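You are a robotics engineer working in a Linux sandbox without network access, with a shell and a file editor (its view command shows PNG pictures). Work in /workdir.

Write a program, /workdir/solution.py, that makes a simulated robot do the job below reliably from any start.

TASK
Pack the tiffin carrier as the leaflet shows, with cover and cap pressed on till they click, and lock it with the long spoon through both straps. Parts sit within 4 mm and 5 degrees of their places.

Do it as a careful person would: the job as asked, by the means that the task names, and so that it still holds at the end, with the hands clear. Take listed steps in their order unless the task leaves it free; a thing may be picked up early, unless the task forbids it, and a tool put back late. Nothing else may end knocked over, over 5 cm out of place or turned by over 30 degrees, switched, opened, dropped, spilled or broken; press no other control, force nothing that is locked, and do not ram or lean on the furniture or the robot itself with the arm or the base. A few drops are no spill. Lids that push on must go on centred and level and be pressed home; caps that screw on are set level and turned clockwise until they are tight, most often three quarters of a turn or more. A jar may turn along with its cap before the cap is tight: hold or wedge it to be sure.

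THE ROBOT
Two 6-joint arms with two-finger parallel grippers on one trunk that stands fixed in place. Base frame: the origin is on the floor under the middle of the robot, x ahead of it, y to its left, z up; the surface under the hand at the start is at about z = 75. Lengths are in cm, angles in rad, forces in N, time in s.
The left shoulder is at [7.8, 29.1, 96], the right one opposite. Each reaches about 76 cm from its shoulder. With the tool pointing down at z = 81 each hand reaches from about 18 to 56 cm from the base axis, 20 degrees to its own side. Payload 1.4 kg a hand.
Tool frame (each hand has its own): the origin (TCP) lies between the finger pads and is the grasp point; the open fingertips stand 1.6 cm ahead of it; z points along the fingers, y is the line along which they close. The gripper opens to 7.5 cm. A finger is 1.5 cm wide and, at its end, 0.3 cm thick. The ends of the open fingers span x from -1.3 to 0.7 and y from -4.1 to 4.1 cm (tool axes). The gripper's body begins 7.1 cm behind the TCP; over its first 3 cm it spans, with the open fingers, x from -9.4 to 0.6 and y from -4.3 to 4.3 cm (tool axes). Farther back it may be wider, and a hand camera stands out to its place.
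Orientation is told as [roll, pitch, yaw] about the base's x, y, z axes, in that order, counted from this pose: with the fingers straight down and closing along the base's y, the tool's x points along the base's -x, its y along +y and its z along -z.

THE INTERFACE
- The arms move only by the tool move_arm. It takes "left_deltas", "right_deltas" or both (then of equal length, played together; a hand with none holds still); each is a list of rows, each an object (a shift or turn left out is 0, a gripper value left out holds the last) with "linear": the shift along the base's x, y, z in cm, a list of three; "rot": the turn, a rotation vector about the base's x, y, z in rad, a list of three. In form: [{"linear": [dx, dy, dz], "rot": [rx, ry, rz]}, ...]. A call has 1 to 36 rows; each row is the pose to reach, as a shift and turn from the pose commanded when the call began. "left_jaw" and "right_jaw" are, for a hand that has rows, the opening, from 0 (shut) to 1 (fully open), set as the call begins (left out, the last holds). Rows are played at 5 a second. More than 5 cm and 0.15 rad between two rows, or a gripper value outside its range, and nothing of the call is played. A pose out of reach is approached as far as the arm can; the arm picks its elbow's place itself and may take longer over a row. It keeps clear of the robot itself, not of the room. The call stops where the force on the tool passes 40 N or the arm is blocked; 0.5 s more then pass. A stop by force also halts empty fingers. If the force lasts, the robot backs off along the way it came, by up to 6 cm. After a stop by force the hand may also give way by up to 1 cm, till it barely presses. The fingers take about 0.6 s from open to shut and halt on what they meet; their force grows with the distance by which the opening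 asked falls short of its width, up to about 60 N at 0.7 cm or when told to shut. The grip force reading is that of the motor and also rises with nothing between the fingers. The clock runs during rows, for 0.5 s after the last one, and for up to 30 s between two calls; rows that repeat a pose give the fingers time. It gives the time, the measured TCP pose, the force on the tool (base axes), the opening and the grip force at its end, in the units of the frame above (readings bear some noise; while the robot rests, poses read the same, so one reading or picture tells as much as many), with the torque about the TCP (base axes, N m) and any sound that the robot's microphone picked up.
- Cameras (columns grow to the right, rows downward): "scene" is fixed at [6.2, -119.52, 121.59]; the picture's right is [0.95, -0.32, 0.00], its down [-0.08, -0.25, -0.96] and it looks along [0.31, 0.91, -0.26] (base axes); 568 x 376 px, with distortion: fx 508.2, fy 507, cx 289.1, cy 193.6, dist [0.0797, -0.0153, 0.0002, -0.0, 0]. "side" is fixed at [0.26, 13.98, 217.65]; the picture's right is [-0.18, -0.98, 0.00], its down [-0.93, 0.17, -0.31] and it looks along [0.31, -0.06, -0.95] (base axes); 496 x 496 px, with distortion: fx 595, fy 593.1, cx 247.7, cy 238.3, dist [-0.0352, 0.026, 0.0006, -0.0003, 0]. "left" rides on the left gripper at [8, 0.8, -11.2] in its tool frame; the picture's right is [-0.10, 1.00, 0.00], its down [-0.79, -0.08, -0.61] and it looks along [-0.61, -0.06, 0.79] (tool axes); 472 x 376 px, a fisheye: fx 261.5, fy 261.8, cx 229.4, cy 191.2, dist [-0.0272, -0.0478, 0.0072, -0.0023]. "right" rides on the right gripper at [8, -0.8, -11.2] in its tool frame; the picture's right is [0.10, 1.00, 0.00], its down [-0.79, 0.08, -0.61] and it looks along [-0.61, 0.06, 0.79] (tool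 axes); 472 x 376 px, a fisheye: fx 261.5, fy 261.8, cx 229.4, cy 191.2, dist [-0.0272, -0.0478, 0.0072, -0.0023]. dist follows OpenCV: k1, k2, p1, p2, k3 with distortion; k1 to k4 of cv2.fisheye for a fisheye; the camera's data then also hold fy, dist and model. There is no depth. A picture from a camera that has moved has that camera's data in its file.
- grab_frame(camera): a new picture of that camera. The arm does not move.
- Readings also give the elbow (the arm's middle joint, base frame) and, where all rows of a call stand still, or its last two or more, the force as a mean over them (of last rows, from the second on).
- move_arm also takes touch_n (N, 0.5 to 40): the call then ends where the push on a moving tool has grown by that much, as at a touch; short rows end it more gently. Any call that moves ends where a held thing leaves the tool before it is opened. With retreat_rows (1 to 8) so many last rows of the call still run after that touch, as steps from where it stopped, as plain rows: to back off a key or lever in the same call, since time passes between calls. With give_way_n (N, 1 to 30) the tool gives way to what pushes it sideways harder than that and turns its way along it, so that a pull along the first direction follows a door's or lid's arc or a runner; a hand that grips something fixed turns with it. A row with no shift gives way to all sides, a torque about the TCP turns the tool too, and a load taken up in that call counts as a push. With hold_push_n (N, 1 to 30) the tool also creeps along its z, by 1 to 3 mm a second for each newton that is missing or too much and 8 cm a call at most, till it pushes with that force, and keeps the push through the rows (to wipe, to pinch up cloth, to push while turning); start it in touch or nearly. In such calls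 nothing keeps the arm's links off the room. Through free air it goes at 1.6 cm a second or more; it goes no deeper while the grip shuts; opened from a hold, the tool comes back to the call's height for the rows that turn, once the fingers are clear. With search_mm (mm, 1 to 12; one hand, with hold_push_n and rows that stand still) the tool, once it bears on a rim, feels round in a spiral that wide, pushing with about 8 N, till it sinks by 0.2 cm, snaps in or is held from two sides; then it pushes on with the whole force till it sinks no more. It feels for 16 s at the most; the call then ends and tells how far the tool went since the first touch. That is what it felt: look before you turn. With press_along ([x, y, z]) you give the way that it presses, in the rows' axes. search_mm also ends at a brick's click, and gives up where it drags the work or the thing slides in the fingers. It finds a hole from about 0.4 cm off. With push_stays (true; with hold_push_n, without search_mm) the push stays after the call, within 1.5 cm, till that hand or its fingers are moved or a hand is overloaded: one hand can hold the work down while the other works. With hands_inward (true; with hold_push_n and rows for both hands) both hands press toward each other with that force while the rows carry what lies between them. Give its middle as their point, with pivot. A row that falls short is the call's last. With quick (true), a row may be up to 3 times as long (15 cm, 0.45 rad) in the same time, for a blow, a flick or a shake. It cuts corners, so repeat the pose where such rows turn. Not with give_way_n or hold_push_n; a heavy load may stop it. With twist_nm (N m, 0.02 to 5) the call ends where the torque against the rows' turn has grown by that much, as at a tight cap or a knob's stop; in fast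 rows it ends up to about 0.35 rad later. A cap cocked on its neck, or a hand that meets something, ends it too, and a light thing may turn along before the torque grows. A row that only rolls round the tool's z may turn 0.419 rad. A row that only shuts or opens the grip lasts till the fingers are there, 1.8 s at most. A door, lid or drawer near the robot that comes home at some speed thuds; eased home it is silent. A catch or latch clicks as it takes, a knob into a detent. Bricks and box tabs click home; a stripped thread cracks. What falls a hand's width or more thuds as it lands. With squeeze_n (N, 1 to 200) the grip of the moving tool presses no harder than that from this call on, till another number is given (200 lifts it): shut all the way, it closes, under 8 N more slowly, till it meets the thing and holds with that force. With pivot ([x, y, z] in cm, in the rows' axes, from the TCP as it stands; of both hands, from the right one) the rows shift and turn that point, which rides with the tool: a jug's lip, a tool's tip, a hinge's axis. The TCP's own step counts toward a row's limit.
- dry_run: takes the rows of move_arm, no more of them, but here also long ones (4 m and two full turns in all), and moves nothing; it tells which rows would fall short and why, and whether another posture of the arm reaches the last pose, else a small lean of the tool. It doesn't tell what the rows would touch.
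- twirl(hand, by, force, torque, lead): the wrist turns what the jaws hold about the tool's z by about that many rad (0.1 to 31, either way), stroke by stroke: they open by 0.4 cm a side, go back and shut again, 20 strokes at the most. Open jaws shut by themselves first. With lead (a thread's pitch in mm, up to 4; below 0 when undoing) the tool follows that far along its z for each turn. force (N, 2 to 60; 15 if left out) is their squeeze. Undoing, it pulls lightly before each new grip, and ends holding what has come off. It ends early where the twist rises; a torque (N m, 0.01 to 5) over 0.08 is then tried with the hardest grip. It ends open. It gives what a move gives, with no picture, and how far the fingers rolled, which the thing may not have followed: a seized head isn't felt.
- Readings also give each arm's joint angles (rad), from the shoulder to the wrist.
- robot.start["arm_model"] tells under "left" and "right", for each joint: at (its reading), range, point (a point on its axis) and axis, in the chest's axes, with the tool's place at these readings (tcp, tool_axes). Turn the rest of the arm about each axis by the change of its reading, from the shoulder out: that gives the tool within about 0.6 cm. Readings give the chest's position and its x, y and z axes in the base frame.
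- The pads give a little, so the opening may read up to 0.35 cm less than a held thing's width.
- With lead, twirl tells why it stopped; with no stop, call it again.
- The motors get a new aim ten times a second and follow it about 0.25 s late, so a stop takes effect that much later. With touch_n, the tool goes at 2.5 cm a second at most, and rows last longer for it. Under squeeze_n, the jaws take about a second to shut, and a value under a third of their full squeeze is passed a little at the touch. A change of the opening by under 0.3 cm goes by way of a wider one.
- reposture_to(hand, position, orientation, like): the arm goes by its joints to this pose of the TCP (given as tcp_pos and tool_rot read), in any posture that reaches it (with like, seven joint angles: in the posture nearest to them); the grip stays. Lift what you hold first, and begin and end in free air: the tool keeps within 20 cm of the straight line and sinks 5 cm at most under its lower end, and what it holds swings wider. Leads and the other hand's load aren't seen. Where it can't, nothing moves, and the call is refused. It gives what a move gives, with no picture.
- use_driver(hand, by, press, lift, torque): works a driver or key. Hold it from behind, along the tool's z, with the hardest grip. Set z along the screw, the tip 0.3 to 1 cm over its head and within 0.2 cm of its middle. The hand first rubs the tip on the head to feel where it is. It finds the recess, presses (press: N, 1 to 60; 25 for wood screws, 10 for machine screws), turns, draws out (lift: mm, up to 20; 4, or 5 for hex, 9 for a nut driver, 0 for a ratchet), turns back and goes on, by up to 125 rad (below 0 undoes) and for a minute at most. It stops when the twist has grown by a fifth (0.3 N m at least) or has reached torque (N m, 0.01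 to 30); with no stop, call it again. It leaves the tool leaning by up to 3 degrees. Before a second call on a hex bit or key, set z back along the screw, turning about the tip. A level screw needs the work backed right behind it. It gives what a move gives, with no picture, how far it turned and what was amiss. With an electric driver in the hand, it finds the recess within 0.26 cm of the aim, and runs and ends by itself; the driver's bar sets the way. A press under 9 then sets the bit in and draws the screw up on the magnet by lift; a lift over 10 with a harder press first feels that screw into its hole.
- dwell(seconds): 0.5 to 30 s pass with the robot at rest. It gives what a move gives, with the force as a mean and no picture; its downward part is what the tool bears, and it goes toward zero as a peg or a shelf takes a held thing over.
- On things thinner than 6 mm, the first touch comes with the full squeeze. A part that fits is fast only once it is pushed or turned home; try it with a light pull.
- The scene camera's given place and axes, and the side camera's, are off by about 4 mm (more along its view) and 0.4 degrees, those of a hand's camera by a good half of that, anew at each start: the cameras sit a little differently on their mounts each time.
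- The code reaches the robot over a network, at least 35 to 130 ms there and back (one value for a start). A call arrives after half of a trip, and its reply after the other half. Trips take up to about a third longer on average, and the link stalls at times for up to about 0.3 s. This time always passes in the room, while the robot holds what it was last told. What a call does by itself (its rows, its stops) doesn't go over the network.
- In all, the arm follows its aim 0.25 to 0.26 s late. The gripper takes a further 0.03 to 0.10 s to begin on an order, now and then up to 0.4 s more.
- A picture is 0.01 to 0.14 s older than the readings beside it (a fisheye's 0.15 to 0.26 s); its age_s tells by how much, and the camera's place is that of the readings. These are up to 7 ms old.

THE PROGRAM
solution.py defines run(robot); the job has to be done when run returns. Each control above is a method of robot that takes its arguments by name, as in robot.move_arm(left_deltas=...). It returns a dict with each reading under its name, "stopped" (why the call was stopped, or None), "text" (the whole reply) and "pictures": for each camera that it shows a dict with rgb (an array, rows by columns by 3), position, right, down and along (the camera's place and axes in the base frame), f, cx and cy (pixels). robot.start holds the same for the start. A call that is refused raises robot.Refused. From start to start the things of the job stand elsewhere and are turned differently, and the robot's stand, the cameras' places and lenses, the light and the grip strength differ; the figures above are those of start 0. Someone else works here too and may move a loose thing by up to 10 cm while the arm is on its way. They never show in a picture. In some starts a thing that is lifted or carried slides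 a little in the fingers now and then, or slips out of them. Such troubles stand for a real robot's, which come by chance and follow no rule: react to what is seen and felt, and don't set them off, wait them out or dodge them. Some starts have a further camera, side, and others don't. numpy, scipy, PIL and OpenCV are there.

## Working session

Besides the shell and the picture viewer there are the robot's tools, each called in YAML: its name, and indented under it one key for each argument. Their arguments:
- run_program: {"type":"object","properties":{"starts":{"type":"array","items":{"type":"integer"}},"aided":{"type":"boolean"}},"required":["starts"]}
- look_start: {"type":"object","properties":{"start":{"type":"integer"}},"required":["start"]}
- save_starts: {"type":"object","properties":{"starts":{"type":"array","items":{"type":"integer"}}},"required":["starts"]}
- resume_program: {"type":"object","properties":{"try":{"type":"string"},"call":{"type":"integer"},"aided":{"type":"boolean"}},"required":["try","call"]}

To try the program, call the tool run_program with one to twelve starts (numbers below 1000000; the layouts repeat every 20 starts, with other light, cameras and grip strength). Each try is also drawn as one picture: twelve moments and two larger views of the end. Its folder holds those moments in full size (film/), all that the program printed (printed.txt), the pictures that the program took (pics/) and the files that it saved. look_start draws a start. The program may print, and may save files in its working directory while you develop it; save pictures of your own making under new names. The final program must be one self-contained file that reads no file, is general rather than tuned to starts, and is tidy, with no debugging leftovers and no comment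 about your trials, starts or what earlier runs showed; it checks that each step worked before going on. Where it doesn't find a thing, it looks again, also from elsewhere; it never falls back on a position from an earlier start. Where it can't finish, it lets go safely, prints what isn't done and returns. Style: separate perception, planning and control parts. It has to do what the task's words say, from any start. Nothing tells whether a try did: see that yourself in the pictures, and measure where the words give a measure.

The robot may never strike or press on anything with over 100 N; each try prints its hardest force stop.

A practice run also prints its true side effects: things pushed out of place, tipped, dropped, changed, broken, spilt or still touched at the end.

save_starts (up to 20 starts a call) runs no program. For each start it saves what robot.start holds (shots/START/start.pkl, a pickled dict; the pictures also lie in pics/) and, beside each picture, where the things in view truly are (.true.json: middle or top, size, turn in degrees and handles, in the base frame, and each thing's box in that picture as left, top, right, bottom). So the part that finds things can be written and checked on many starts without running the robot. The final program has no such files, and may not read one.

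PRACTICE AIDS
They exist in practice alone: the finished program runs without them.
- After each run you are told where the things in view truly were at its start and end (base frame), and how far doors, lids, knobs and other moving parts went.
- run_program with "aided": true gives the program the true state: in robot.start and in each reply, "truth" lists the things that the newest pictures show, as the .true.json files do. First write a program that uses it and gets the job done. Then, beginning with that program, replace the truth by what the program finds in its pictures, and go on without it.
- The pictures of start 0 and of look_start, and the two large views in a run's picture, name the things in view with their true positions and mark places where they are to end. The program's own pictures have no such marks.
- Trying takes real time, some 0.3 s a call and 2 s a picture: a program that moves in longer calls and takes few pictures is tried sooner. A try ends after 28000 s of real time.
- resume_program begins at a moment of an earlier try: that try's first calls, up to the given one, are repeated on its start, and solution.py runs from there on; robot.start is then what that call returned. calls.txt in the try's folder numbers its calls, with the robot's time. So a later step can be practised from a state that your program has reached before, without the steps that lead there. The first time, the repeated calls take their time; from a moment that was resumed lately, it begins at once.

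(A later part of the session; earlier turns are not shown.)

```bash
cd /workdir; cat src/k_* src/l_*
```

```text
# ======================================================================================
# Control 1: an arm that follows joint paths in spite of its friction.
# ======================================================================================

class Friction:
    """A moving joint stops short of its command by a load's share plus a drag against its way."""
    SCATTER = np.array([2.0, 2.8, 3.2, 3.0, 3.0, 2.5]) * 1e-3

    def __init__(self):
        self.terms = np.array([[0, 0, 0, 0, 0, 0], [5, 13, 11, 8.5, 7, 7.5]]).T * 1e-3
        self.spread = np.tile(np.diag([3e-3, 2.5e-3]) ** 2, (6, 1, 1))

    def lag(self, side):
        return self.terms[:, 0] + side * self.terms[:, 1]

    def doubt(self, load, drag=0.0):
        self.spread[:, 0, 0] += np.square(load)
        self.spread[:, 1, 1] += np.square(drag)

    def learn(self, lag, side, moved):
        for j in np.flatnonzero(moved):
            row = np.array([1.0, side[j]])
            variance = row @ self.spread[j] @ row + self.SCATTER[j] ** 2
            gain = self.spread[j] @ row / variance
            self.terms[j] += gain * np.clip(lag[j] - row @ self.terms[j], -3 * np.sqrt(variance), 3 * np.sqrt(variance))
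            self.spread[j] -= np.outer(gain, row @ self.spread[j])


class Arm:
    MOST_ROWS, FULL_OPENING, STILL = 36, 7.5, 0.002
    STIFFNESS = np.array([80, 80, 80, 10, 10, 10.0])

    def __init__(self, robot, hand):
        self.robot, self.hand = robot, hand
        self.kinematics = Kinematics(robot.start, hand)
        self.friction = Friction()
        self.side, self.bend, self.astray, self.clicked = np.zeros(6), np.zeros(6), False, False
        self.load, self.load_centre = 0.0, np.zeros(3)
        self.read(robot.start)
        self.command = self.joints.copy()

    def read(self, reply):
        def value(name):
            return reply[self.hand + '_' + name]
        self.reading = value('tcp_pos'), value('tool_rot'), value('joint angles')
        axes = Rotation.from_euler('xyz', value('tool_rot')).as_matrix() @ TOOL_DOWN
        self.joints = self.kinematics.solve(pose(value('tcp_pos'), axes))
        self.opening, self.force = float(value('opening')), np.array(value('force'), float)

    def posture(self):
        return Posture(self.joints, self.side, self.opening, self.load)

    def rows(self, commands):
        start = self.kinematics.tool(self.command)
        return [{'linear': (T[:3, 3] - start[:3, 3]).tolist(), 'rot': turn_of(T[:3, :3] @ start[:3, :3].T).tolist()}
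                for T in self.kinematics.tool(np.array(commands))]

    def divided(self, commands):
        """The commands, with more put in where a step would be too long for one row."""
        for before, after in zip([self.command] + commands[:-1], commands):
            step = twist_between(*self.kinematics.tool(np.array([before, after])))
            yield from np.linspace(before, after, int(max(np.linalg.norm(step[:3]) / 4.6, np.linalg.norm(step[3:]) / 0.14)) + 2)[1:]

    def send(self, commands, opening=None, **options):
        """Plays joint commands, one a row; returns why it stopped early, or None."""
        commands = list(self.divided(commands))[:self.MOST_ROWS]
        options[self.hand + '_deltas'] = self.rows(commands)
        if opening is not None:
            options[self.hand + '_jaw'] = float(np.clip(opening / self.FULL_OPENING, 0, 1))
        try:
            reply = self.robot.move_arm(**options)
        except self.robot.Refused as refusal:
            self.astray = True
            return str(refusal)
        self.read(reply)
        self.command = np.array(commands[-1])
        self.clicked |= bool(re.search(r'heard:.*(snap|click)', reply['text']))
        stopped = reply.get('stopped') or ('out of reach' in reply['text'] and 'the %s hand fell short' % self.hand)
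        if stopped:
            self.command, self.bend, self.astray = self.joints.copy(), np.zeros(6), True
            self.friction.doubt(0.008)
        return stopped or None

    def lead_for(self, joints, force, point):
        """How far the commands must lead the soft joints for an upward force (N) at a point of the tool."""
        tool, points, axes = self.kinematics.chain(joints)
        return 0.01 * force * np.cross(axes, apply(tool, point) - points)[:, 2] / self.STIFFNESS

    def follow(self, path, play, free=True, **options):
        """Leads each joint by its lag, play and load, so that the links follow the path. In free air the lags are learnt."""
        before, farthest = self.joints, self.joints + play * self.side
        command, commands, run = self.command - self.bend, [], np.zeros(6)
        for links in path:
            step = links - farthest
            moving = (np.abs(step) > self.STILL) | ((step * self.side > 0) & (run > 0))
            run = np.where(moving, np.where(step * self.side > 0, run, 0) + np.abs(step), run)
            self.side = np.where(moving, np.sign(step), self.side)
            farthest = np.where(moving, links, farthest)
            command = np.where(moving, links - play * self.side + self.friction.lag(self.side), command)
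            self.bend = self.lead_for(links, 9.81 * self.load, self.load_centre)
            commands.append(command + self.bend)
        stopped = self.send(commands + commands[-1:], **options)
        travel = min(1.0, float(np.linalg.norm(self.joints - before)))
        self.friction.doubt(2.5e-3 * np.sqrt(travel) + 2e-4, 1e-3 * np.sqrt(travel))
        if free and not stopped:
            self.friction.learn(command - self.joints, self.side, run > 0.007)
        return stopped

    def grip(self, opening, rows=4, **options):
        return self.send([self.command] * rows, opening, **options)

    def press(self, force, point):
        """Stays in place and presses down with a force (N) at a point of the tool."""
        bend = self.lead_for(self.joints, -force, point)
        commands = list(np.linspace(self.command, self.command + bend - self.bend, 7)[1:])
        self.bend = bend
        return self.send(commands + commands[-1:])

    def bear(self, load, centre=(0, 0, 0)):
        """From now on the hand carries this mass (kg), with its centre at this point of the tool."""
        self.friction.doubt(0.3 * self.lead_for(self.joints, 9.81 * (load - self.load), centre))
        self.load, self.load_centre = load, np.array(centre, float)

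    def recall(self):
        """After a stop the commanded pose is unknown; this sets it to where the arm is."""
        position, orientation, like = self.reading
        joints, self.astray = self.joints.copy(), False
        try:
            self.read(self.robot.reposture_to(hand=self.hand, position=position, orientation=orientation, like=like))
        except self.robot.Refused:
            return
        self.command, self.bend = joints, np.zeros(6)
        self.friction.terms[:, 0] = 0
        self.friction.doubt(0.004)


# ======================================================================================
# Control 2: moving the hands to true poses in the room, and looking.
# ======================================================================================

class Trouble(Exception):
    """A step did not go as planned and has to be taken up afresh."""


class Rig:
    SUBSETS = [list(joints) for count in (1, 2, 3, 4, 6) for joints in itertools.combinations(range(6), count)]

    def __init__(self, robot):
        self.robot = robot
        self.arms = {hand: Arm(robot, hand) for hand in HANDS}
        mounts = {hand: inverse(arm.kinematics.tool(arm.joints)) @ Picture(hand, robot.start['pictures'][hand]).given
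                  for hand, arm in self.arms.items()}
        self.world = World({hand: arm.kinematics for hand, arm in self.arms.items()}, mounts, self.postures())
        self.planner = Planner(self.world)

    def postures(self):
        return {hand: arm.posture() for hand, arm in self.arms.items()}

    def sync(self):
        self.world.assume(self.postures())

    def look(self, hand):
        picture = Picture(hand, self.robot.grab_frame(camera=hand)['pictures'][hand])
        arm = self.arms[hand]
        arm.joints = arm.kinematics.solve(picture.given @ inverse(self.world.mounts[hand]))
        self.sync()
        return View(picture, self.postures())

    def _links(self, hand, tools):
        """The joint angles, with their play but without the other errors, that bring the tool to true poses."""
        world, arm = self.world, self.arms[hand]
        joints = self.planner.joints(hand, tools)
        first, last = (world.joint_error(hand, Posture(at, np.zeros(6), 0, arm.load)) for at in (arm.joints, joints[-1]))
        return joints - first - np.linspace(0, 1, len(joints))[:, None] * (last - first)

    def _follow(self, hand, links, **options):
        stopped = self.arms[hand].follow(links, self.world.errors[hand][World.PLAY], **options)
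        self.sync()
        return stopped

    def play(self, hand, tools, speed, **options):
        """Moves through poses, the first of them the present one, at a speed in cm a row; returns why it stopped, or None."""
        links = self._links(hand, tools)
        effort = np.maximum(np.linalg.norm(np.diff(tools[:, :3, 3], axis=0), axis=1), 40 * np.linalg.norm(np.diff(links, axis=0), axis=1))
        way = np.append(0, np.cumsum(effort + 1e-9))
        parts = int(way[-1] / speed / 27) + 1
        rows = int(way[-1] / speed / parts) + 4
        pace = np.minimum(np.minimum(np.arange(rows) + 1, np.arange(rows)[::-1] + 1), 4)
        for part in range(parts):
            at = (part + np.cumsum(pace) / pace.sum()) * way[-1] / parts
            stopped = self._follow(hand, np.stack([np.interp(at, way, column) for column in links.T], -1), **options)
            if stopped:
                return stopped
        return None

    def line(self, hand, target, speed=1.5, **options):
        start = self.world.pose(hand)
        return self.play(hand, np.array([blend(start, target, s) for s in np.linspace(0, 1, 12)]), speed, **options)

    def go(self, hand, target, speed=1.5, **options):
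        stopped = self.line(hand, target, speed, **options)
        if stopped:
            raise Trouble(stopped)

    def sweep(self, hand, target):
        """Moves high above everything, where no route is needed."""
        start, end = (self.planner.joints(hand, tool) for tool in (self.world.pose(hand), target))
        self.play(hand, self.world.stand(hand) @ self.world.kinematics[hand].tool(np.linspace(start, end, 12)), 3.2)

    def steady(self, hand):
        if self.arms[hand].astray:
            self.arms[hand].recall()
            self.sync()

    def rehearse(self, *moves):
        """Asks the robot whether its arms would get through some moves (hand, poses), one after the other; bars the pose where not."""
        commands, steps, count = {hand: [arm.command] for hand, arm in self.arms.items()}, [], Arm.MOST_ROWS // len(moves)
        for mover, tools in moves:
            tools = tools[np.linspace(0, len(tools) - 1, count).astype(int)]
            steps += [(mover, tool) for tool in tools]
            for hand in HANDS:
                commands[hand] += list(self._links(hand, tools)) if hand == mover else commands[hand][-1:] * count
        try:
            text = self.robot.dry_run(**{hand + '_deltas': self.arms[hand].rows(commands[hand][1:]) for hand, _ in moves})['text']
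        except self.robot.Refused:
            return True
        rows = [int(row) for row in re.findall(r'fall short: row (\d+)', text)]
        if rows and 'other arm' not in text:
            self.planner.barred.append(steps[min(rows) - 1])
        elif rows:
            self.planner.barred.append(steps[min(min(rows), count) - 1])
        return not rows

    def plan(self, hand, target, opening=0.0, *further):
        """A route to a pose, if there is one that the robot can follow and that leaves room for some further moves."""
        self.steady(hand)
        for _ in range(4):
            tools = self.planner.route(hand, target, max(self.arms[hand].opening, opening))
            if tools is None or self.rehearse((hand, tools), *further):
                return tools
            if any(self.planner.room(mover, poses).min() < 0 for mover, poses in ((hand, target), *further)):
                break
        return None

    def drive(self, hand, tools, opening=None):
        stopped = self.play(hand, tools, 2.2 if self.arms[hand].load else 3.2, opening=opening)
        if stopped:
            if 'held thing' not in stopped:
                self.planner.barred.append((hand, self.world.pose(hand)))
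            raise Trouble(stopped)

    def travel(self, hand, target, opening=None, *further):
        tools = self.plan(hand, target, opening or 0.0, *further)
        if tools is None:
            raise Trouble('no clear way for the %s hand' % hand)
        self.drive(hand, tools, opening)

    def grip(self, hand, opening, **options):
        stopped = self.arms[hand].grip(opening, **options)
        self.sync()
        return stopped

    def press(self, hand, force, point):
        stopped = self.arms[hand].press(force, point)
        self.sync()
        return stopped

    def offset(self, hand, target, focus):
        """The twist, at a pose that rides with the tool, that is still missing to a target."""
        return twist_between(self.world.pose(hand) @ focus, target @ focus)

    def trim(self, hand, target, focus, tolerances, onward, tries=10):
        """Sticking joints can't creep: backs off those that matter and brings them up again, from the side that suits the way onward.
        Tells whether the hand had to move."""
        arm, world = self.arms[hand], self.world
        for attempt in range(tries + 1):
            miss = self.offset(hand, target, focus) / tolerances
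            jacobian = arm.kinematics.jacobian(arm.joints)
            coming = np.linalg.solve(jacobian, np.append(world.pose(hand)[:3, :3].T @ onward, np.zeros(3)))
            slopes = adjoint(inverse(focus)) @ jacobian / np.array(tolerances)[:, None]
            best, steps = miss @ miss, None
            if best < 1 + 0.3 * attempt or attempt == tries:
                break
            for subset in self.SUBSETS:
                part = slopes[:, subset]
                step = np.linalg.solve(part.T @ part + np.eye(len(subset)) / 0.05 ** 2, part.T @ miss)
                cost = np.square(miss - part @ step).sum() + 0.3 * np.square(part * Friction.SCATTER[subset]).sum()
                if cost < best:
                    best, steps = cost, np.zeros(6)
                    steps[subset] = step
            if steps is None:
                break
            sides = np.where(np.abs(coming) > 0.004, np.sign(coming), np.where(np.abs(steps) > 0.009, np.sign(steps), arm.side + (arm.side == 0)))
            goal = arm.joints + world.errors[hand][World.PLAY] * arm.side + steps
            back = np.where(steps == 0, 0, np.where(steps * sides > 0.009, steps, 0.011 * sides))
            stopped = self._follow(hand, [goal - share * back for share in (1, 1, 0.6, 0.3, 0)])
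            if stopped:
                raise Trouble(stopped)
        return attempt > 0
```

```bash
cd /workdir; cat src/m_* src/n_* src/o_*
```

```text
# ======================================================================================
# Control 3: keeping track of the things.
# ======================================================================================

SURVEY = [(24, 46, 103, 0.2, 0.12), (36, 38, 102, 0.0, 0.5), (26, 20, 103, 0.1, 0.1), (35, 10, 102, -0.15, 0.5), (27, 6, 102, -0.6, 0.15)]
SEARCH_ORDER = BOARDS + ('lid', 'cap', 'dal', 'rice', 'bread', 'cover', 'pot', 'frame', 'spoon')


def survey_pose(hand, x, y, z, yaw, lean):
    side = 1 if hand == 'left' else -1
    return pose((x, side * y, z), tool_axes(side * yaw, lean))


class Watch:
    def __init__(self, rig):
        self.rig, self.world, self.planner, self.finder = rig, rig.world, rig.planner, Finder(rig.world)
        self.lost = set()

    def park(self, hand):
        target = survey_pose(hand, *SURVEY[0])
        if np.linalg.norm((self.world.pose(hand) - target)[:3, 3]) > 5:
            self.rig.travel(hand, target)

    def survey(self, shift=0.0):
        """Views of the whole work place from high above it."""
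        views = []
        self.rig.sweep('right', survey_pose('right', *SURVEY[0]))
        for hand, stops in (('left', SURVEY[::-1]), ('right', SURVEY)):
            for x, y, z, yaw, lean in stops:
                self.rig.sweep(hand, survey_pose(hand, x + shift, y, z, yaw, lean + 0.03 * shift))
                views.append(self.rig.look(hand))
        return views

    def discover(self):
        views = []
        for shift in (0, 3, -3):
            views += self.survey(shift)
            for name in SEARCH_ORDER:
                if name not in self.world.local and not self.finder.find(name, views) and name in BOARDS:
                    break
            if len(self.world.local) == len(SEARCH_ORDER):
                self.planner.fixtures = apply(self.world.pose('spoon'), SPOON_RESTS)
                return
            self.rig.sweep('right', survey_pose('right', *SURVEY[0]))
        raise Trouble('not found: ' + ', '.join(name for name in SEARCH_ORDER if name not in self.world.local))

    def track(self, view, name):
        """Fits a thing, after the top tier if it is the frame, where it is expected or near there if that is plainly better.
        Returns the agreement of each part."""
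        tiers = [part for part in EARED if self.world.parent[part] == name and part not in self.lost]
        parts, best = tiers[-1:] + [name], None
        for size in (0, 0.25, 0.8):
            trial = self.world.copy()
            trial.shake(name, size)
            fits = [take_in(trial, view, part, GOOD) for part in parts]
            count = sum(fit.count for fit in fits if fit)
            value = sum(agreement(fit) * fit.count for fit in fits if fit) / max(count, 1)
            if best is None or (value > max(best[0] + 0.08, 0.68) and count > 0.7 * best[1]):
                best = value, count, trial, fits
            if best[0] > (0.8 if tiers else 0.86) or not best[1] or self.world.parent[name] not in (None, *HANDS):
                break
        self.world.adopt(best[2])
        return dict(zip(parts, map(agreement, best[3])))

    def observe(self, view, names):
        """Follows the named things closely and the others as far as they agree; returns the agreements of the named ones."""
        world, agreements = self.world, {}
        for name in names:
            if name not in agreements:
                agreements = {**self.track(view, name), **agreements}
        for name in [name for name in world.local if name not in agreements and name not in self.lost]:
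            fit = take_in(world, view, name, 0.7)
            if fit and fit.share() < 0.4 and fit.count > 60 and world.parent[name] is None and name not in BOARDS + ('frame',):
                if not self.finder.find(name, [view], world.pose(name)[:3, 3]):
                    self.lost.add(name)
        return [agreements[name] for name in names]

    def glance(self, hands, *names):
        """Looks with these hands; returns the named things that none of them saw."""
        best = np.max([self.observe(self.rig.look(hand), names) for hand in hands], 0)
        return [name for name, value in zip(names, best) if value <= GOOD]

    def views_of(self, point, distance, count):
        """Views of a point from different sides, one after the other, by the nearer free hand first."""
        free = [hand for hand in HANDS if not self.world.children(hand)]
        for hand in sorted(free, key=lambda h: np.linalg.norm(self.world.kinematics[h].base - point)):
            if other_hand(hand) in free:
                self.park(other_hand(hand))
            for tool in self.planner.viewpoints(hand, point, distance, count):
                route = self.rig.plan(hand, tool)
                if route is not None:
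                    self.rig.drive(hand, route)
                    yield self.rig.look(hand)

    def locate(self, name):
        """Looks for a thing that is not where it was, first around there and then everywhere; tells whether it was found."""
        place, views = self.world.pose(name)[:3, 3], []
        high = name == 'frame' or self.finder.in_carrier(name, place)
        for view in self.views_of(place + Z * high * (TABLE + 6 - place[2]), 26, 3):
            views.append(view)
            if len(views) > 1 and self.finder.find(name, views, place):
                return True
        if not self.world.held():
            for hand in HANDS:
                self.park(hand)
            views += self.survey()
        return self.finder.find(name, views, place) or self.finder.find(name, views)

    def catch_up(self):
        """Finds the lost things again, the frame first; the loose ones can wait while a hand is full."""
        for name in sorted(self.lost, key=lambda name: name != 'frame'):
            if name == 'frame' or not self.world.held():
                if not self.locate(name):
                    raise Trouble('the %s was not found' % name)
                self.lost.discard(name)
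                if name != 'frame' and self.world.pose(name)[2, 3] > TABLE + 0.1 and self.finder.in_carrier(name, self.world.pose(name)[:3, 3]):
                    self.world.attach(name, SEATS[name][0])


# ======================================================================================
# Control 4: bringing a held part to its seat, by sight.
# ======================================================================================

class Fitting:
    STRIDE, SHORT, DEEP, TRIES = 3.5, 0.5, 0.9, 6
    FORCES = (7, 13, 20, 27)

    def __init__(self, watch, transfer):
        self.watch, self.rig, self.world = watch, watch.rig, watch.world
        self.name, self.hand, self.base = transfer.name, transfer.hand, SEATS[transfer.name][0]
        self.seat = inverse(self.world.pose(self.base)) @ transfer.goal
        self.way, self.length = unit(run_up(self.name)), float(np.linalg.norm(run_up(self.name)))
        self.eyes, self.allowance = [self.hand], np.zeros(3)

    def aim(self, distance):
        """The tool's pose that has the part this far before its seat."""
        return self.world.pose(self.base) @ self.seat @ pose(self.way * distance + self.allowance) @ inverse(self.world.local[self.name])

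    def stroke(self, start, end):
        return np.array([self.aim(distance) for distance in np.linspace(start, end, 18)])

    def misses(self, points):
        """How far some points of the part are from their places."""
        return apply(inverse(self.world.pose(self.base) @ self.seat) @ self.world.pose(self.name), points) - points

    def ahead(self, points=np.zeros((1, 3))):
        return float((self.misses(points) @ self.way).max())

    def on_the_way(self):
        miss = self.misses(np.zeros(3))
        return np.linalg.norm(miss - self.ahead() * self.way) < 1.5 and -1 < self.ahead() < self.length

    def look(self):
        unseen = self.watch.glance(self.eyes, *dict.fromkeys((self.name, 'frame', self.base)))
        if self.name in unseen:
            raise Trouble('the %s is not seen in the hand' % self.name)
        return not {'frame', self.base} <= set(unseen)

    def move(self, distance, speed=0.6):
        touching = distance < gates_of(self.name)[0][0]
        stopped = self.rig.line(self.hand, self.aim(distance), speed, free=not touching)
        if stopped:
            raise Trouble(stopped)
        if touching:
            self.world.shake('frame', 0.04)
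            self.world.shake(self.name, 0.04)
        self.look()

    def advance(self, distance):
        for step in np.linspace(self.ahead(), distance, int(abs(self.ahead() - distance) / self.STRIDE) + 2)[1:]:
            self.move(step)
            if self.ahead() > step + 1.0:
                raise Trouble('the %s is held up' % self.name)

    def pass_gate(self, gate, points):
        """Lines up before a narrow place and goes in; backs off and lines up again if the part is held up."""
        if self.ahead(points) < gate - 0.35:
            return
        if self.name == 'spoon':
            tolerances = (0.3, 0.1, 0.05, 0.06, 0.02, 0.02)
        else:
            tolerances = (0.06, 0.06, 0.3, 0.025, 0.025, 0.5) if self.name in ROUND else (0.05, 0.15, 0.3, 0.03, 0.02, 0.03)
        for _ in range(self.TRIES):
            self.advance(gate + self.SHORT)
            for _ in range(3):
                focus = self.world.local[self.name] @ pose(points.mean(0))
                onward = -(self.world.pose(self.name)[:3, :3] @ self.way)
                if not self.rig.trim(self.hand, self.aim(gate + self.SHORT), focus, tolerances, onward):
                    break
                self.look()
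            self.move(max(gate - self.DEEP, -0.3), 0.35)
            if self.ahead(points) < gate - 0.35:
                self.allowance = np.zeros(3)
                return
            miss = self.misses(points).mean(0)
            self.allowance = np.clip(self.allowance - (0.7 * miss + 0.04 * np.sign(miss)) * (1 - np.abs(self.way)), -0.3, 0.3)
        raise Trouble('the %s does not go in' % self.name)

    def press(self):
        """Presses ever harder till the part clicks, then eases off."""
        arm, centre = self.rig.arms[self.hand], self.world.local[self.name][:3, 3]
        for force in self.FORCES:
            if arm.clicked or self.rig.press(self.hand, force, centre):
                break
        if not arm.astray:
            self.rig.press(self.hand, 1.0, centre)
        if not arm.clicked:
            raise Trouble('the %s did not click' % self.name)

    def bring_in(self):
        rig, arm = self.rig, self.rig.arms[self.hand]
        if not self.on_the_way():
            rig.travel(self.hand, self.aim(self.length), None, (self.hand, self.stroke(self.length, 0)))
            self.world.shake(self.name, 0.08)
            self.world.shake('frame', 0.04)
        if self.name == 'spoon':
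            self.post_lookout()
        if not self.look():
            self.watch.lost.add('frame')
            raise Trouble('the carrier is not where it was')
        arm.clicked = False
        for gate, points in gates_of(self.name):
            self.pass_gate(gate, points)
        if self.ahead() > 1.0:
            self.advance(0.6)
        if self.name == 'spoon':
            for _ in range(self.TRIES):
                if abs(self.ahead()) > 0.12:
                    self.move(0, 0.35)
            return
        arm.bear(0.0)
        self.move(-0.3, 0.35)
        if self.ahead() > 0.35:
            raise Trouble('the %s does not go home' % self.name)
        if self.name in PRESSED:
            self.press()

    def withdraw(self):
        if self.on_the_way():
            self.rig.go(self.hand, self.world.pose(self.hand) @ self.world.local[self.name] @ pose(self.way * (self.length - self.ahead()))
                        @ inverse(self.world.local[self.name]), 0.6, free=False)

    def post_lookout(self):
        """Has the other hand's camera watch the slots from the side."""
        world, planner, other = self.world, self.rig.planner, other_hand(self.hand)
        seat = world.pose(self.base) @ self.seat
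        swept = np.vstack([planner.arm_points(self.hand) - seat[:3, 0] * gone for gone in np.linspace(0, self.ahead(), 4)])
        for _ in range(3):
            for tool in planner.viewpoints(other, seat[:3, 3], 21, 2, seat[:3, 0], swept):
                route = self.rig.plan(other, tool, 0.0, (self.hand, self.stroke(self.ahead(), -1.5)))
                if route is not None:
                    self.rig.drive(other, route)
                    self.eyes = [other, self.hand]
                    return


# ======================================================================================
# Control 5: taking things up and putting them down.
# ======================================================================================

class Handling:
    def __init__(self, watch):
        self.watch, self.rig, self.world, self.planner = watch, watch.rig, watch.world, watch.planner
        self.fitting, self.clicked, self.put_down = None, set(), set()

    def confirm(self, hand, name):
        self.world.shake(name, 0.08)
        if self.watch.glance([hand], name):
            self.watch.lost.add(name)
            raise Trouble('the %s is not where it was' % name)
        if self.world.parent[name] is None:
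            self.world.settle(name)

    def holds(self, hand, name):
        return max(0.12, WIDTHS[name] - 1.0) < self.rig.arms[hand].opening < WIDTHS[name] + 0.6

    def is_home(self, name):
        """Whether a part was last seen at its seat, and clicked if it has to."""
        if self.world.parent[name] != SEATS[name][0] or name in self.watch.lost or (name in PRESSED and name not in self.clicked):
            return False
        shift, turned = seat_error(name, self.world.local[name])
        return name in PRESSED or (shift < 0.36 and turned < 0.075)

    def pick(self, transfer):
        rig, world, name, hand, grip = self.rig, self.world, transfer.name, transfer.hand, transfer.grip

        def above(height):
            return world.pose(name) @ pose(Z * height) @ grip
        self.watch.park(other_hand(hand))
        clear = cloud_of(name)[:, 2].max() - apply(grip, (0.7, 0, 1.6))[2] + 0.8
        top = max(self.planner.lift(name), clear + 1)
        rig.travel(hand, above(top), WIDTHS[name] + GRIP_SPARE, (hand, np.array([above(top), above(top / 2), above(0)])))
        self.confirm(hand, name)
        for height in np.linspace(top, clear, int((top - clear) / 5.5) + 2)[1:]:
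            rig.go(hand, above(height))
            self.confirm(hand, name)
        rig.trim(hand, above(clear), np.eye(4), (0.15, 0.1, 0.3, 0.03, 0.03, 0.02), -Z)
        rig.go(hand, above(0.9), 0.8)
        rig.go(hand, above(-0.45 if name == 'spoon' else 0), 0.5, free=name != 'spoon')
        rig.grip(hand, 0)
        if not self.holds(hand, name):
            self.watch.lost.add(name)
            raise Trouble('the fingers missed the %s' % name)
        loose = world.parent[name] is None
        world.attach(name, hand)
        world.shake(name, 0.15)
        rig.arms[hand].bear(MASSES[name], apply(world.local[name], Z))
        if loose:
            rig.go(hand, shifted(world.pose(hand), Z * (1.2 if name == 'frame' else 2.5)), 0.8)
        if self.watch.glance([hand], name):
            raise Trouble('the %s is not seen in the hand' % name)

    def release(self, hand, name, parent):
        rig, world = self.rig, self.world
        world.attach(name, parent)
        rig.arms[hand].bear(0.0)
        rig.grip(hand, rig.arms[hand].opening + RELEASE_SPARE)
        world.shake(name, 0.1)

    def set_down(self, transfer):
        rig, world, name, hand = self.rig, self.world, transfer.name, transfer.hand

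        def above(height):
            return shifted(transfer.goal, Z * height) @ inverse(world.local[name])
        rig.travel(hand, above(1.5))
        self.watch.glance([hand], name)
        if free_room(name, transfer.goal[None], self.planner.obstacles())[0] < 0.5:
            raise Trouble('the spot for the %s is no longer free' % name)
        ground = -self.planner.footroom(hand, above(0)) if name == 'spoon' else 0.0
        rig.go(hand, above(ground + 0.3), 0.5)
        rig.arms[hand].bear(0.0)
        rig.go(hand, above(ground - 0.3), 0.4, free=False)
        self.release(hand, name, None)
        self.put_down.add(name)
        if name == 'spoon':
            world.lower(name, 0.3)
        rig.go(hand, shifted(world.pose(hand), Z * Planner.HOVER))
        self.confirm(hand, name)

    def leave_here(self, name):
        """Lowers a held thing straight down till it touches something, and lets go of it."""
        rig, world, hand = self.rig, self.world, self.world.parent[name]
        rig.line(hand, shifted(world.pose(hand), -Z * self.planner.footroom(hand, world.pose(hand))), 0.5, free=False, touch_n=5)
        self.release(hand, name, None)

    def seat(self, transfer):
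        self.fitting = Fitting(self.watch, transfer)
        self.fitting.bring_in()
        self.leave_seated()

    def leave_seated(self):
        """Lets go of a part at its seat, draws the hand away and looks how the part sits."""
        fitting, self.fitting = self.fitting, None
        name, hand = fitting.name, fitting.hand
        if self.rig.arms[hand].clicked:
            self.clicked.add(name)
        self.release(hand, name, fitting.base)
        unseen = self.watch.glance(fitting.eyes, name, 'frame')
        self.rig.go(hand, shifted(self.world.pose(hand), Z * self.planner.lift(name)), 1.0)
        if name in self.watch.glance(fitting.eyes, name, 'frame') and name in unseen:
            self.watch.lost.add(name)

    def recover(self):
        """After a trouble: finds out what the hands still hold, and gets them up into free air."""
        rig, world = self.rig, self.world
        for hand in HANDS:
            rig.steady(hand)
            for name in world.children(hand):
                rig.grip(hand, 0)
                if not self.holds(hand, name):
                    rig.arms[hand].bear(0.0)
                    world.lower(name, 3.0)
                    self.watch.lost.add(name)
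        fitting = self.fitting
        if fitting and world.parent[fitting.name] == fitting.hand:
            if fitting.name in PRESSED and rig.arms[fitting.hand].clicked:
                self.leave_seated()
            else:
                fitting.withdraw()
        self.fitting = None
        for hand in HANDS:
            if not world.children(hand):
                rig.grip(hand, max(rig.arms[hand].opening, 1.5))
                rise = self.planner.headroom(hand)
                if rise > 0:
                    rig.go(hand, shifted(world.pose(hand), Z * rise), 1.0)
```

```bash
cd /workdir; cat src/p_* src/g_* src/h_*
```

```text
# ======================================================================================
# The job.
# ======================================================================================

class Job:
    ATTEMPTS = 14

    def __init__(self, robot):
        self.rig = Rig(robot)
        self.world, self.planner, self.watch = self.rig.world, self.rig.planner, Watch(self.rig)
        self.hands = Handling(self.watch)
        self.todo, self.transfer = list(ORDER), None

    def run(self):
        try:
            self.watch.discover()
            self.persist(self.place_frame)
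            while self.todo:
                self.persist(self.pack, self.todo[0])
                del self.todo[0]
            self.persist(self.inspect)
        except Exception as trouble:
            print('Stopped:', trouble)
            self.let_go()
        print('Not done: ' + ', '.join(self.todo) if self.todo else 'The carrier is packed and locked.')

    def persist(self, step, *arguments):
        """Repeats a step till it reports that its aim is met, clearing up after each trouble."""
        troubled, self.planner.barred = False, []
        for _ in range(self.ATTEMPTS):
            try:
                if troubled:
                    self.hands.recover()
                    troubled = False
                self.watch.catch_up()
                if step(*arguments):
                    return
            except Trouble as trouble:
                print('Taking it up again:', trouble)
                troubled = True
                if self.transfer:
                    self.planner.distrust(self.transfer)
                    self.transfer = None
        raise Trouble('too many attempts')

    def carry_out(self, transfer):
        self.transfer = transfer
        if transfer is None:
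            raise Trouble('no way to go on was found')
        if self.world.parent[transfer.name] not in HANDS:
            self.hands.pick(transfer)
            if transfer.final:
                return
        if transfer.final:
            self.hands.seat(transfer)
        else:
            self.hands.set_down(transfer)
        self.transfer = None

    def place_frame(self):
        """Gets the frame to a place where all parts can be brought to it."""
        if self.transfer is None and 'frame' in self.hands.put_down and self.planner.stands_level('frame'):
            return True
        transfer = self.planner.toward_station()
        if transfer is None and self.world.parent['frame'] is None:
            return True
        self.carry_out(transfer)
        return False

    def pack(self, name):
        if self.hands.is_home(name):
            return True
        transfer = self.planner.toward_seat(name)
        if transfer is None:
            self.planner.barred = []
            self.watch.lost.update({name} - set(self.world.held()))
        self.carry_out(transfer)
        return False

    def inspect(self):
        """A last look at the finished carrier, with the hands clear of it."""
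        if not self.pack('spoon'):
            return False
        for view in self.watch.views_of(self.world.pose('lid')[:3, 3], 24, 1):
            self.watch.observe(view, ['frame', 'lid', 'spoon'])
        for hand in HANDS:
            self.watch.park(hand)
        self.todo = [name for name in ORDER if not self.hands.is_home(name)]
        return 'spoon' not in self.todo

    def let_go(self):
        """Puts down whatever is held and takes both hands away."""
        for attempt in range(5):
            try:
                self.hands.recover()
                for name in self.world.held():
                    transfer = self.planner.to_spot(name) if attempt < 3 else None
                    if transfer is None:
                        self.hands.leave_here(name)
                        self.hands.recover()
                    else:
                        self.carry_out(transfer)
                for hand in HANDS:
                    self.watch.park(hand)
                return
            except Trouble as trouble:
                print('While letting go:', trouble)


def run(robot):
    Job(robot).run()


# ======================================================================================
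# Perception 4: searching whole pictures for a thing, and testing each lead in all views.
# ======================================================================================

class Layer:
    """A picture laid onto a level plane, with its edges as complex numbers of doubled direction."""

    def __init__(self, picture, camera, z, step, nearer=0.0):
        self.picture, self.step = picture, step
        self.places = np.stack(np.meshgrid(np.arange(14, 74, step), camera[1, 3] + np.arange(-42, 42, step), [z], indexing='ij'), -1)[:, :, 0]
        self.rays = self.places - camera[:3, 3]
        pixels = picture.project((self.rays - nearer * unit(self.rays * (1, 1, 0))) @ camera[:3, :3])
        self.seen = picture.holds(pixels) & (np.linalg.norm(self.rays, axis=-1) < -3.2 * self.rays[..., 2])
        self.rgb = np.maximum(picture.sample(pixels, picture.smooth), 0)

    def edges(self, blur):
        log = np.log(self.rgb + 25)
        slope = cv2.Sobel(log, -1, 0, 1, scale=0.25) + 1j * cv2.Sobel(log, -1, 1, 0, scale=0.25)
        doubled = (slope * slope).mean(-1)
        field = doubled / (np.abs(doubled) + 0.05 ** 2) * self.seen
        return (cv2.GaussianBlur(field.real, (0, 0), blur) + 1j * cv2.GaussianBlur(field.imag, (0, 0), blur)).astype(np.complex64)

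    def colour(self, patch):
        return (patch.likeness(self.picture.tones(self.rgb)) * self.seen).astype(np.float32)

    def uprights(self):
        """Edges that run toward the point under the camera, as those of upright things do."""
        across = -np.exp(-2j * np.arctan2(self.rays[..., 1], self.rays[..., 0]))
        return cv2.dilate((self.edges(0.7) * across).real.astype(np.float32), np.ones((3, 3)))


def gathered(field, offsets, factors):
    """At each place, the mean of the field at some offsets (in cells) from it."""
    offsets = np.rint(offsets[:, :2]).astype(int)
    pad = np.abs(offsets).max()
    padded, (rows, columns) = np.pad(field, pad), field.shape
    total = sum(f * padded[i:i + rows, j:j + columns] for (i, j), f in zip(offsets + pad, factors))
    return total.real / len(offsets)


def leads_in(picture, camera, name, top, floor, allowed):
    """The two likeliest poses of a thing, known by its topmost part, at allowed places; in the camera's axes, each with a score."""
    shape, step = SHAPES[top], 0.6 if name in BOARDS else 0.3
    points, normals = shape.sketch
    level = floor + (seat_height(top) - seat_height(name) if top != name else 0)
    layer = Layer(picture, camera, level + points[0, 2], step)
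    edges = layer.edges(1.3 if name in BOARDS else 0.7)
    patches = [patch for patch in shape.patches if patch.normals[0, 2] > 0.5]
    colours = [Layer(picture, camera, level + patch.points[0, 2], step).colour(patch) for patch in patches]

    def score_at(yaw):
        R = turn(Z * yaw).T / step
        factors = np.exp(-2j * (np.arctan2(normals[:, 1], normals[:, 0]) + yaw)).astype(np.complex64)
        score = np.maximum(gathered(edges, points @ R, factors), 0)
        for patch, colour in zip(patches, colours):
            score *= gathered(colour, patch.points @ R, itertools.repeat(1))
        return score

    if name == 'frame':
        plate, yaws = cv2.dilate(score_at(0), np.ones((3, 3))), np.arange(0, np.pi, 0.1)
        straps = np.mean([Layer(picture, camera, TABLE + z, step).uprights() for z in np.arange(2, 14, 2.2)], 0)
        offsets = [turn(Z * yaw)[:, 0] * np.mean(STRAP_FACES) / step for yaw in yaws]
        scores = [plate * np.minimum(gathered(straps, o[None], [1]), gathered(straps, -o[None], [1])) for o in offsets]
    else:
        yaws = np.arange(0, np.pi if name in BOARDS else 2 * np.pi if name == 'spoon' else 0.01, 0.07)
        scores = [score_at(yaw) for yaw in yaws]
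    best, headings, leads = np.max(scores, 0) * allowed(layer.places), np.argmax(scores, 0), []
    if name in TINS:
        best *= 0.4 + cv2.blur(Layer(picture, camera, floor + 1.2, step, TIN_RADIUS).colour(shape.patches[-1]), (3, 3))
    for _ in range(2):
        cell = np.unravel_index(np.argmax(best), best.shape)
        place = layer.places[cell]
        leads.append((float(best[cell]), inverse(camera) @ upright((place[0], place[1], floor), yaws[headings[cell]])))
        best[np.linalg.norm(layer.places - place, axis=-1) < (15 if name in BOARDS else 3)] = 0
    return leads


GOOD = 0.55


def agreement(fit):
    """From 0 to 1: how well a fit's edges agree with the picture and its pose with what was expected."""
    return 0.0 if fit is None else fit.share() * min(1.0, 25 / (fit.surprise + 1e-9))


def quality(fit):
    """The same, counting the colours too."""
    return 0.0 if fit is None else agreement(fit) * min(1.0, fit.likeness / 0.4)


def take_in(world, view, name, least):
    """Fits a thing where it is expected and accepts the fit if it agrees well enough."""
    fit = world.fit(view, name)
    if agreement(fit) > least:
        world.accept(view, name, fit)
    return fit


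class Finder:
    MOST_LEADS = 10

    def __init__(self, world):
        self.world = world

    def find(self, name, views, near=None):
        """Searches the views for a thing, if need be only around a place; tells whether it was found."""
        world, leads = self.world.copy(), []
        top = world.topmost(name) if name in world.local else name
        for view, (floor, allowed) in itertools.product(views, self._grounds(name, near)):
            world.assume(view.postures)
            found = leads_in(view.picture, world.camera(view.hand), name, top, floor, allowed)
            leads += [(score, view, relative) for score, relative in found if score > 0.02]
        leads.sort(key=lambda lead: -lead[0])
        best, most, explained = None, 0.15, []
        for score, view, relative in leads[:self.MOST_LEADS]:
            if sum(self._same(trial, name, view, relative) for trial in explained) >= 2:
                continue
            trial = world.copy()
            evidence = self._test(trial, name, top, view, relative, views)
            if evidence > 0.5:
                explained.append(trial)
            if evidence > most and (name in world.local or name != 'spoon' or trial.over_boards(spines(name, trial.pose(name)[None])).min() > 2):
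                best, most = trial, evidence
        if best is not None:
            best.settle(name)
            best.assume(self.world.postures)
            self.world.adopt(best)
        return best is not None

    def in_carrier(self, name, places):
        """Whether a part at each place would be in or on the carrier, which has to be ready for it."""
        world = self.world
        ready = name in SEATS and all(world.parent.get(part) == SEATS[part][0] for part in ORDER[:ORDER.index(name)])
        reach = 8 if name == 'spoon' else 3
        return ready & (np.linalg.norm(places[..., :2] - world.pose('frame')[:2, 3], axis=-1) < reach)

    def _grounds(self, name, near):
        """The heights at which a thing may stand, each with a test of the places where it may."""
        floors = [0 if name in BOARDS else SPOON_REST if name == 'spoon' else BOARD / 2] + [0.75] * (name == 'spoon' and near is not None)
        grounds = [(TABLE + floor, functools.partial(self._allowed, name, near)) for floor in floors]
        if near is not None and name != 'frame' and self.in_carrier(name, self.world.pose('frame')[:3, 3]):
            seat = self.world.pose('frame')[2, 3] + seat_height(name)
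            highest = STRAP_TOP - TIN_EARS[0] - seat_height(name) if name in TINS else 0 if name == 'spoon' else 2
            grounds += [(seat + rise, functools.partial(self.in_carrier, name)) for rise in np.arange(0, highest + 1, 2)]
        return grounds

    def _allowed(self, name, near, places):
        world = self.world
        allowed = np.ones(places.shape[:-1], bool)
        for other in world.local:
            if (other in BOARDS) == (name in BOARDS) and other not in ('spoon', name) and world.parent[other] is None and near is None:
                allowed &= np.linalg.norm(places[..., :2] - world.pose(other)[:2, 3], axis=-1) > RADII.get(other, 15)
        if name in BOARDS:
            return allowed
        if near is not None:
            return (np.linalg.norm(places[..., :2] - near[:2], axis=-1) < 20) & (world.beyond_boards(places) < 7)
        return allowed & (world.over_boards(places) > 2 if name == 'spoon' and name not in world.local else world.beyond_boards(places) < 4.5)

    @staticmethod
    def _same(trial, name, view, relative):
        trial.assume(view.postures)
        return np.linalg.norm((trial.camera(view.hand) @ relative - trial.pose(name))[:2, 3]) < 3.5

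    def _test(self, trial, name, top, view, relative, views):
        """Takes a lead for true and sums up how much the views speak for or against it."""
        trial.assume(view.postures)
        place = trial.camera(view.hand) @ relative
        trial.put(name, place, self._doubt(trial, name, place))
        trial.tell(view.hand, name, inverse(trial.pose(view.hand)) @ place, (0.9, 0.9, 1.5, 1, 1, 0.15))
        if name in EARED or name == 'frame':
            self._turn_to_ears(trial, name, view)
        evidence = 0.0
        for other in sorted(views, key=lambda v: np.linalg.norm(v.picture.given[:3, 3] - place[:3, 3]) * (v is not view)):
            trial.assume(other.postures)
            for part in dict.fromkeys((top, name)):
                fit = trial.fit(other, part)
                if quality(fit) > GOOD:
                    trial.accept(other, part, fit)
                elif other is view and part == top:
                    return 0.0
                if fit is not None:
                    evidence += (quality(fit) - (0.72 if name == 'spoon' else 0.48)) * min(1.0, fit.scan.weight.sum() / 40)
        return evidence

    @staticmethod
    def _doubt(world, name, place):
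        rest = world.rest_pose(name, place)
        if name in BOARDS:
            return spread_of(10, 0.02, 0.001, 1)
        if name == 'spoon':
            return spread_of(10, 0.05, 0.005, 1) if abs(place[2, 3] - TABLE - SPOON_REST) < 0.1 else spread_of(10, 0.5, 0.08, 1)
        level = rest is not None and abs(rest[2, 3] - place[2, 3]) < 0.6
        return spread_of(10, 0.5 if place[2, 3] < TABLE + 1 else 0.9, 0.02 if level else 0.2, 0.001 if name in ROUND else 1)

    @staticmethod
    def _turn_to_ears(trial, name, view):
        fit = trial.fit(view, name)
        if fit is None:
            return
        hidden, spread = trial.hider(view.hand, name), spread_of(0.1, 0.1, 0.015, 0.12)
        fits = [fit_shape(view.picture, SHAPES[name], fit.relative @ upright((0, 0, 0), yaw), spread, hidden)
                for yaw in np.arange(12) * np.pi / 12]
        best = max(filter(None, fits), key=lambda f: f.share() + f.share(EARS), default=fit)
        trial.turn_about(name, yaw_of(inverse(trial.pose(name)) @ trial.camera(view.hand) @ best.relative))


# ======================================================================================
# Planning 1: where the parts belong, how they can be gripped, and what room they take.
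# ======================================================================================

WIDTHS = {'frame': 0.3, 'cover': 2 * KNOB_RADIUS, 'cap': 2 * CAP_RADIUS, 'pot': 2 * POT_RADIUS, 'lid': 0.78,
          'spoon': 2 * BOWL_RADII[1], **{tin: 0.3 for tin in TINS}}
MASSES = {'frame': 0.35, 'dal': 0.21, 'cover': 0.02, 'rice': 0.19, 'bread': 0.1, 'pot': 0.03, 'cap': 0.01, 'lid': 0.08, 'spoon': 0.03}
GRIP_SPARE, RELEASE_SPARE = 2.0, 1.0
SPOON_RESTS = corners((-6, 4.3), np.linspace(-1.6, 1.6, 5), (-0.2, -0.8))


def grip_at(point, heading, lean, tip, roll=0.0):
    """The tool's pose with its pads on a point and its fingertips at a height."""
    R = tool_axes(heading, lean, roll)
    height = tip + 1.6 * np.cos(lean) + 0.7 * abs(np.sin(lean)) + 2 * abs(np.sin(roll))
    return pose(point + R[:, 2] * (height - point[2]) / R[2, 2], R)


@functools.lru_cache(None)
def grips_of(name):
    """Tool poses in the thing's axes, and a cost for how much less sure each grip is."""
    leans, sides, grips = (0.0, 0.15, 0.3, 0.45, 0.6, 0.75), (np.pi / 2, -np.pi / 2), []
    if name in TINS:
        for side, off, way, lean in itertools.product(sides, (-0.35, -0.17, 0, 0.17, 0.35), sides, leans):
            wall = turn(Z * (side + off)) @ (4.62, 0, 3.3)
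            grips.append((grip_at(wall, side + off + way, lean, 2.5), abs(off) + 3 * (lean - 0.3) ** 2))
    elif name in ROUND:
        height, tips = {'cover': (1.0, (0.58,)), 'cap': (0.6, (0.22, 0.4)), 'pot': (1.9, (1.2, 1.6))}[name]
        for heading, lean, tip in itertools.product(np.arange(24) * np.pi / 12, (-0.15,) + leans, tips):
            grips.append((grip_at(Z * height, heading, lean, tip), 4 * (lean - 0.2) ** 2 + 3 * (tip - tips[0])))
    elif name == 'lid':
        grips = [(grip_at(Z * LID_BAR, way, lean, 2.2), 3 * (lean - 0.2) ** 2) for way in sides for lean in leans]
    elif name == 'frame':
        for x, way, lean in itertools.product((1, -1), sides, leans + (0.9,)):
            grips.append((grip_at(np.array([x * np.mean(STRAP_FACES), 0, 12.8]), way, lean, 11.6), 3 * (lean - 0.3) ** 2))
    else:
        for way, off, lean, (roll, tip) in itertools.product((np.pi, 0), (0, 0.3, -0.3, 0.55, -0.55), leans[1:],
                                                             ((0, -1.15), (0.15, -1.15), (-0.15, -1.15), (0, -0.6), (0, -0.33))):
            cost = 3 * abs(off) + 12 * abs(roll) + (3 * (lean - 0.45) ** 2 if tip < -1 else 2 + 6 * (tip + 0.6) + 3 * lean)
            grips.append((grip_at(BOWL, way + off, lean, tip, roll), cost))
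    return np.array([grip for grip, _ in grips]), np.array([cost for _, cost in grips])


@functools.lru_cache(None)
def cloud_of(name):
    """Points on those parts of a thing that a hand could run into."""
    if name == 'frame':
        heights = np.linspace(0.6, STRAP_TOP, 19)
        return np.vstack([corners((5.65, -5.65), (-0.8, 0.8), heights), ring(PLATE_RADIUS, PLATE, 16)])
    if name == 'spoon':
        return np.vstack([spaced((SPOON_TIP, 0, 0.1), (5, 0, 0.1), 0.8), ring(1, 0, 10) * BOWL_RADII + BOWL])
    if name == 'lid':
        return np.vstack([ring(LID_RADIUS, 0.5, 24), corners((6.2, -6.2), (-1.2, 1.2), (0.7,)),
                          corners((0,), np.linspace(-2.3, 2.3, 6), (2.4, LID_BAR + 0.3))])
    if name in TINS:
        rolls = corners((-2, -1, 0, 1, 2), (-3.1, -2.4, 2.4, 3.1), (1.7,) if name == 'bread' else ()).reshape(-1, 3)
        return np.vstack([ring(TIN_RADIUS, TIN_HEIGHT, 32), ring(TIN_RADIUS, 1.5, 16), corners((6.2, -6.2), (-1.2, 1.2), TIN_EARS[1:]), rolls])
    if name == 'cover':
        return np.vstack([ring(COVER_RADIUS, COVER_HEIGHT, 24), ring(KNOB_RADIUS, KNOB_TOP, 6)])
    return np.vstack([ring(RADII[name], POT_HEIGHT if name == 'pot' else CAP_HEIGHT, 12), ring(RADII[name], 0.3, 6)])


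@functools.lru_cache(None)
def bulk_of(name):
    """A convex solid around a thing."""
    points = cloud_of(name)
    outline = points[ConvexHull(points[:, :2]).vertices][::2 if name != 'spoon' else 1]
    ends = points[np.abs(points[:, 0]) > 5.5]
    zs = (-0.5, 0.3) if name == 'spoon' else (0, points[:, 2].max())
    return Block(np.vstack([np.vstack([outline, ends]) * (1, 1, 0) + Z * z for z in zs]))


def spine_of(name):
    """Points within a thing's radius of which all of it lies, seen from above."""
    return spaced((-8, 0, 0), (7.5, 0, 0), 1.5) if name == 'spoon' else np.zeros((1, 3))


def seat_poses(name):
    """The equally good poses of a part in the axes of what it sits on."""
    yaws = np.arange(24) * np.pi / 12 if name in ROUND else (0, np.pi)
    return np.array([upright((0, 0, 0), yaw) @ pose(SEATS[name][1]) for yaw in yaws])


def seat_error(name, local):
    """How far a part, posed in the axes of what it sits on, is shifted and turned from its seat."""
    miss = min((twist_between(seat, local) for seat in seat_poses(name)), key=lambda twist: np.linalg.norm(twist[3:]))
    return float(np.linalg.norm(miss[:3])), tilt_of(local) if name in ROUND else float(np.linalg.norm(miss[3:]))


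def gates_of(name):
    """The narrow places on a part's way in: how far before the seat each comes, and the points of the part that meet it."""
    if name == 'spoon':
        return [(x - SPOON_TIP - SEATS[name][1][0], SPOON_TIP * X[None]) for x in (STRAP_FACES[1], -STRAP_FACES[0])]
    if name in EARED:
        ear = (LID_EARS if name == 'lid' else TIN_EARS)[0]
        return [(STRAP_TOP - ear - seat_height(name), corners((5.6, -5.6), (0,), (ear,)))]
    return [({'cover': TIN_HEIGHT, 'pot': RING_TOP, 'cap': POT_HEIGHT}[name] - SEATS[name][1][2], ring(RADII[name], 0, 8))]


def run_up(name):
    """The straight way by which a part comes to its seat, from the seat back to its start, in the part's axes."""
    return X * (gates_of(name)[0][0] + 2.0) if name == 'spoon' else Z * (STRAP_TOP + 1.2 - seat_height(name))
```

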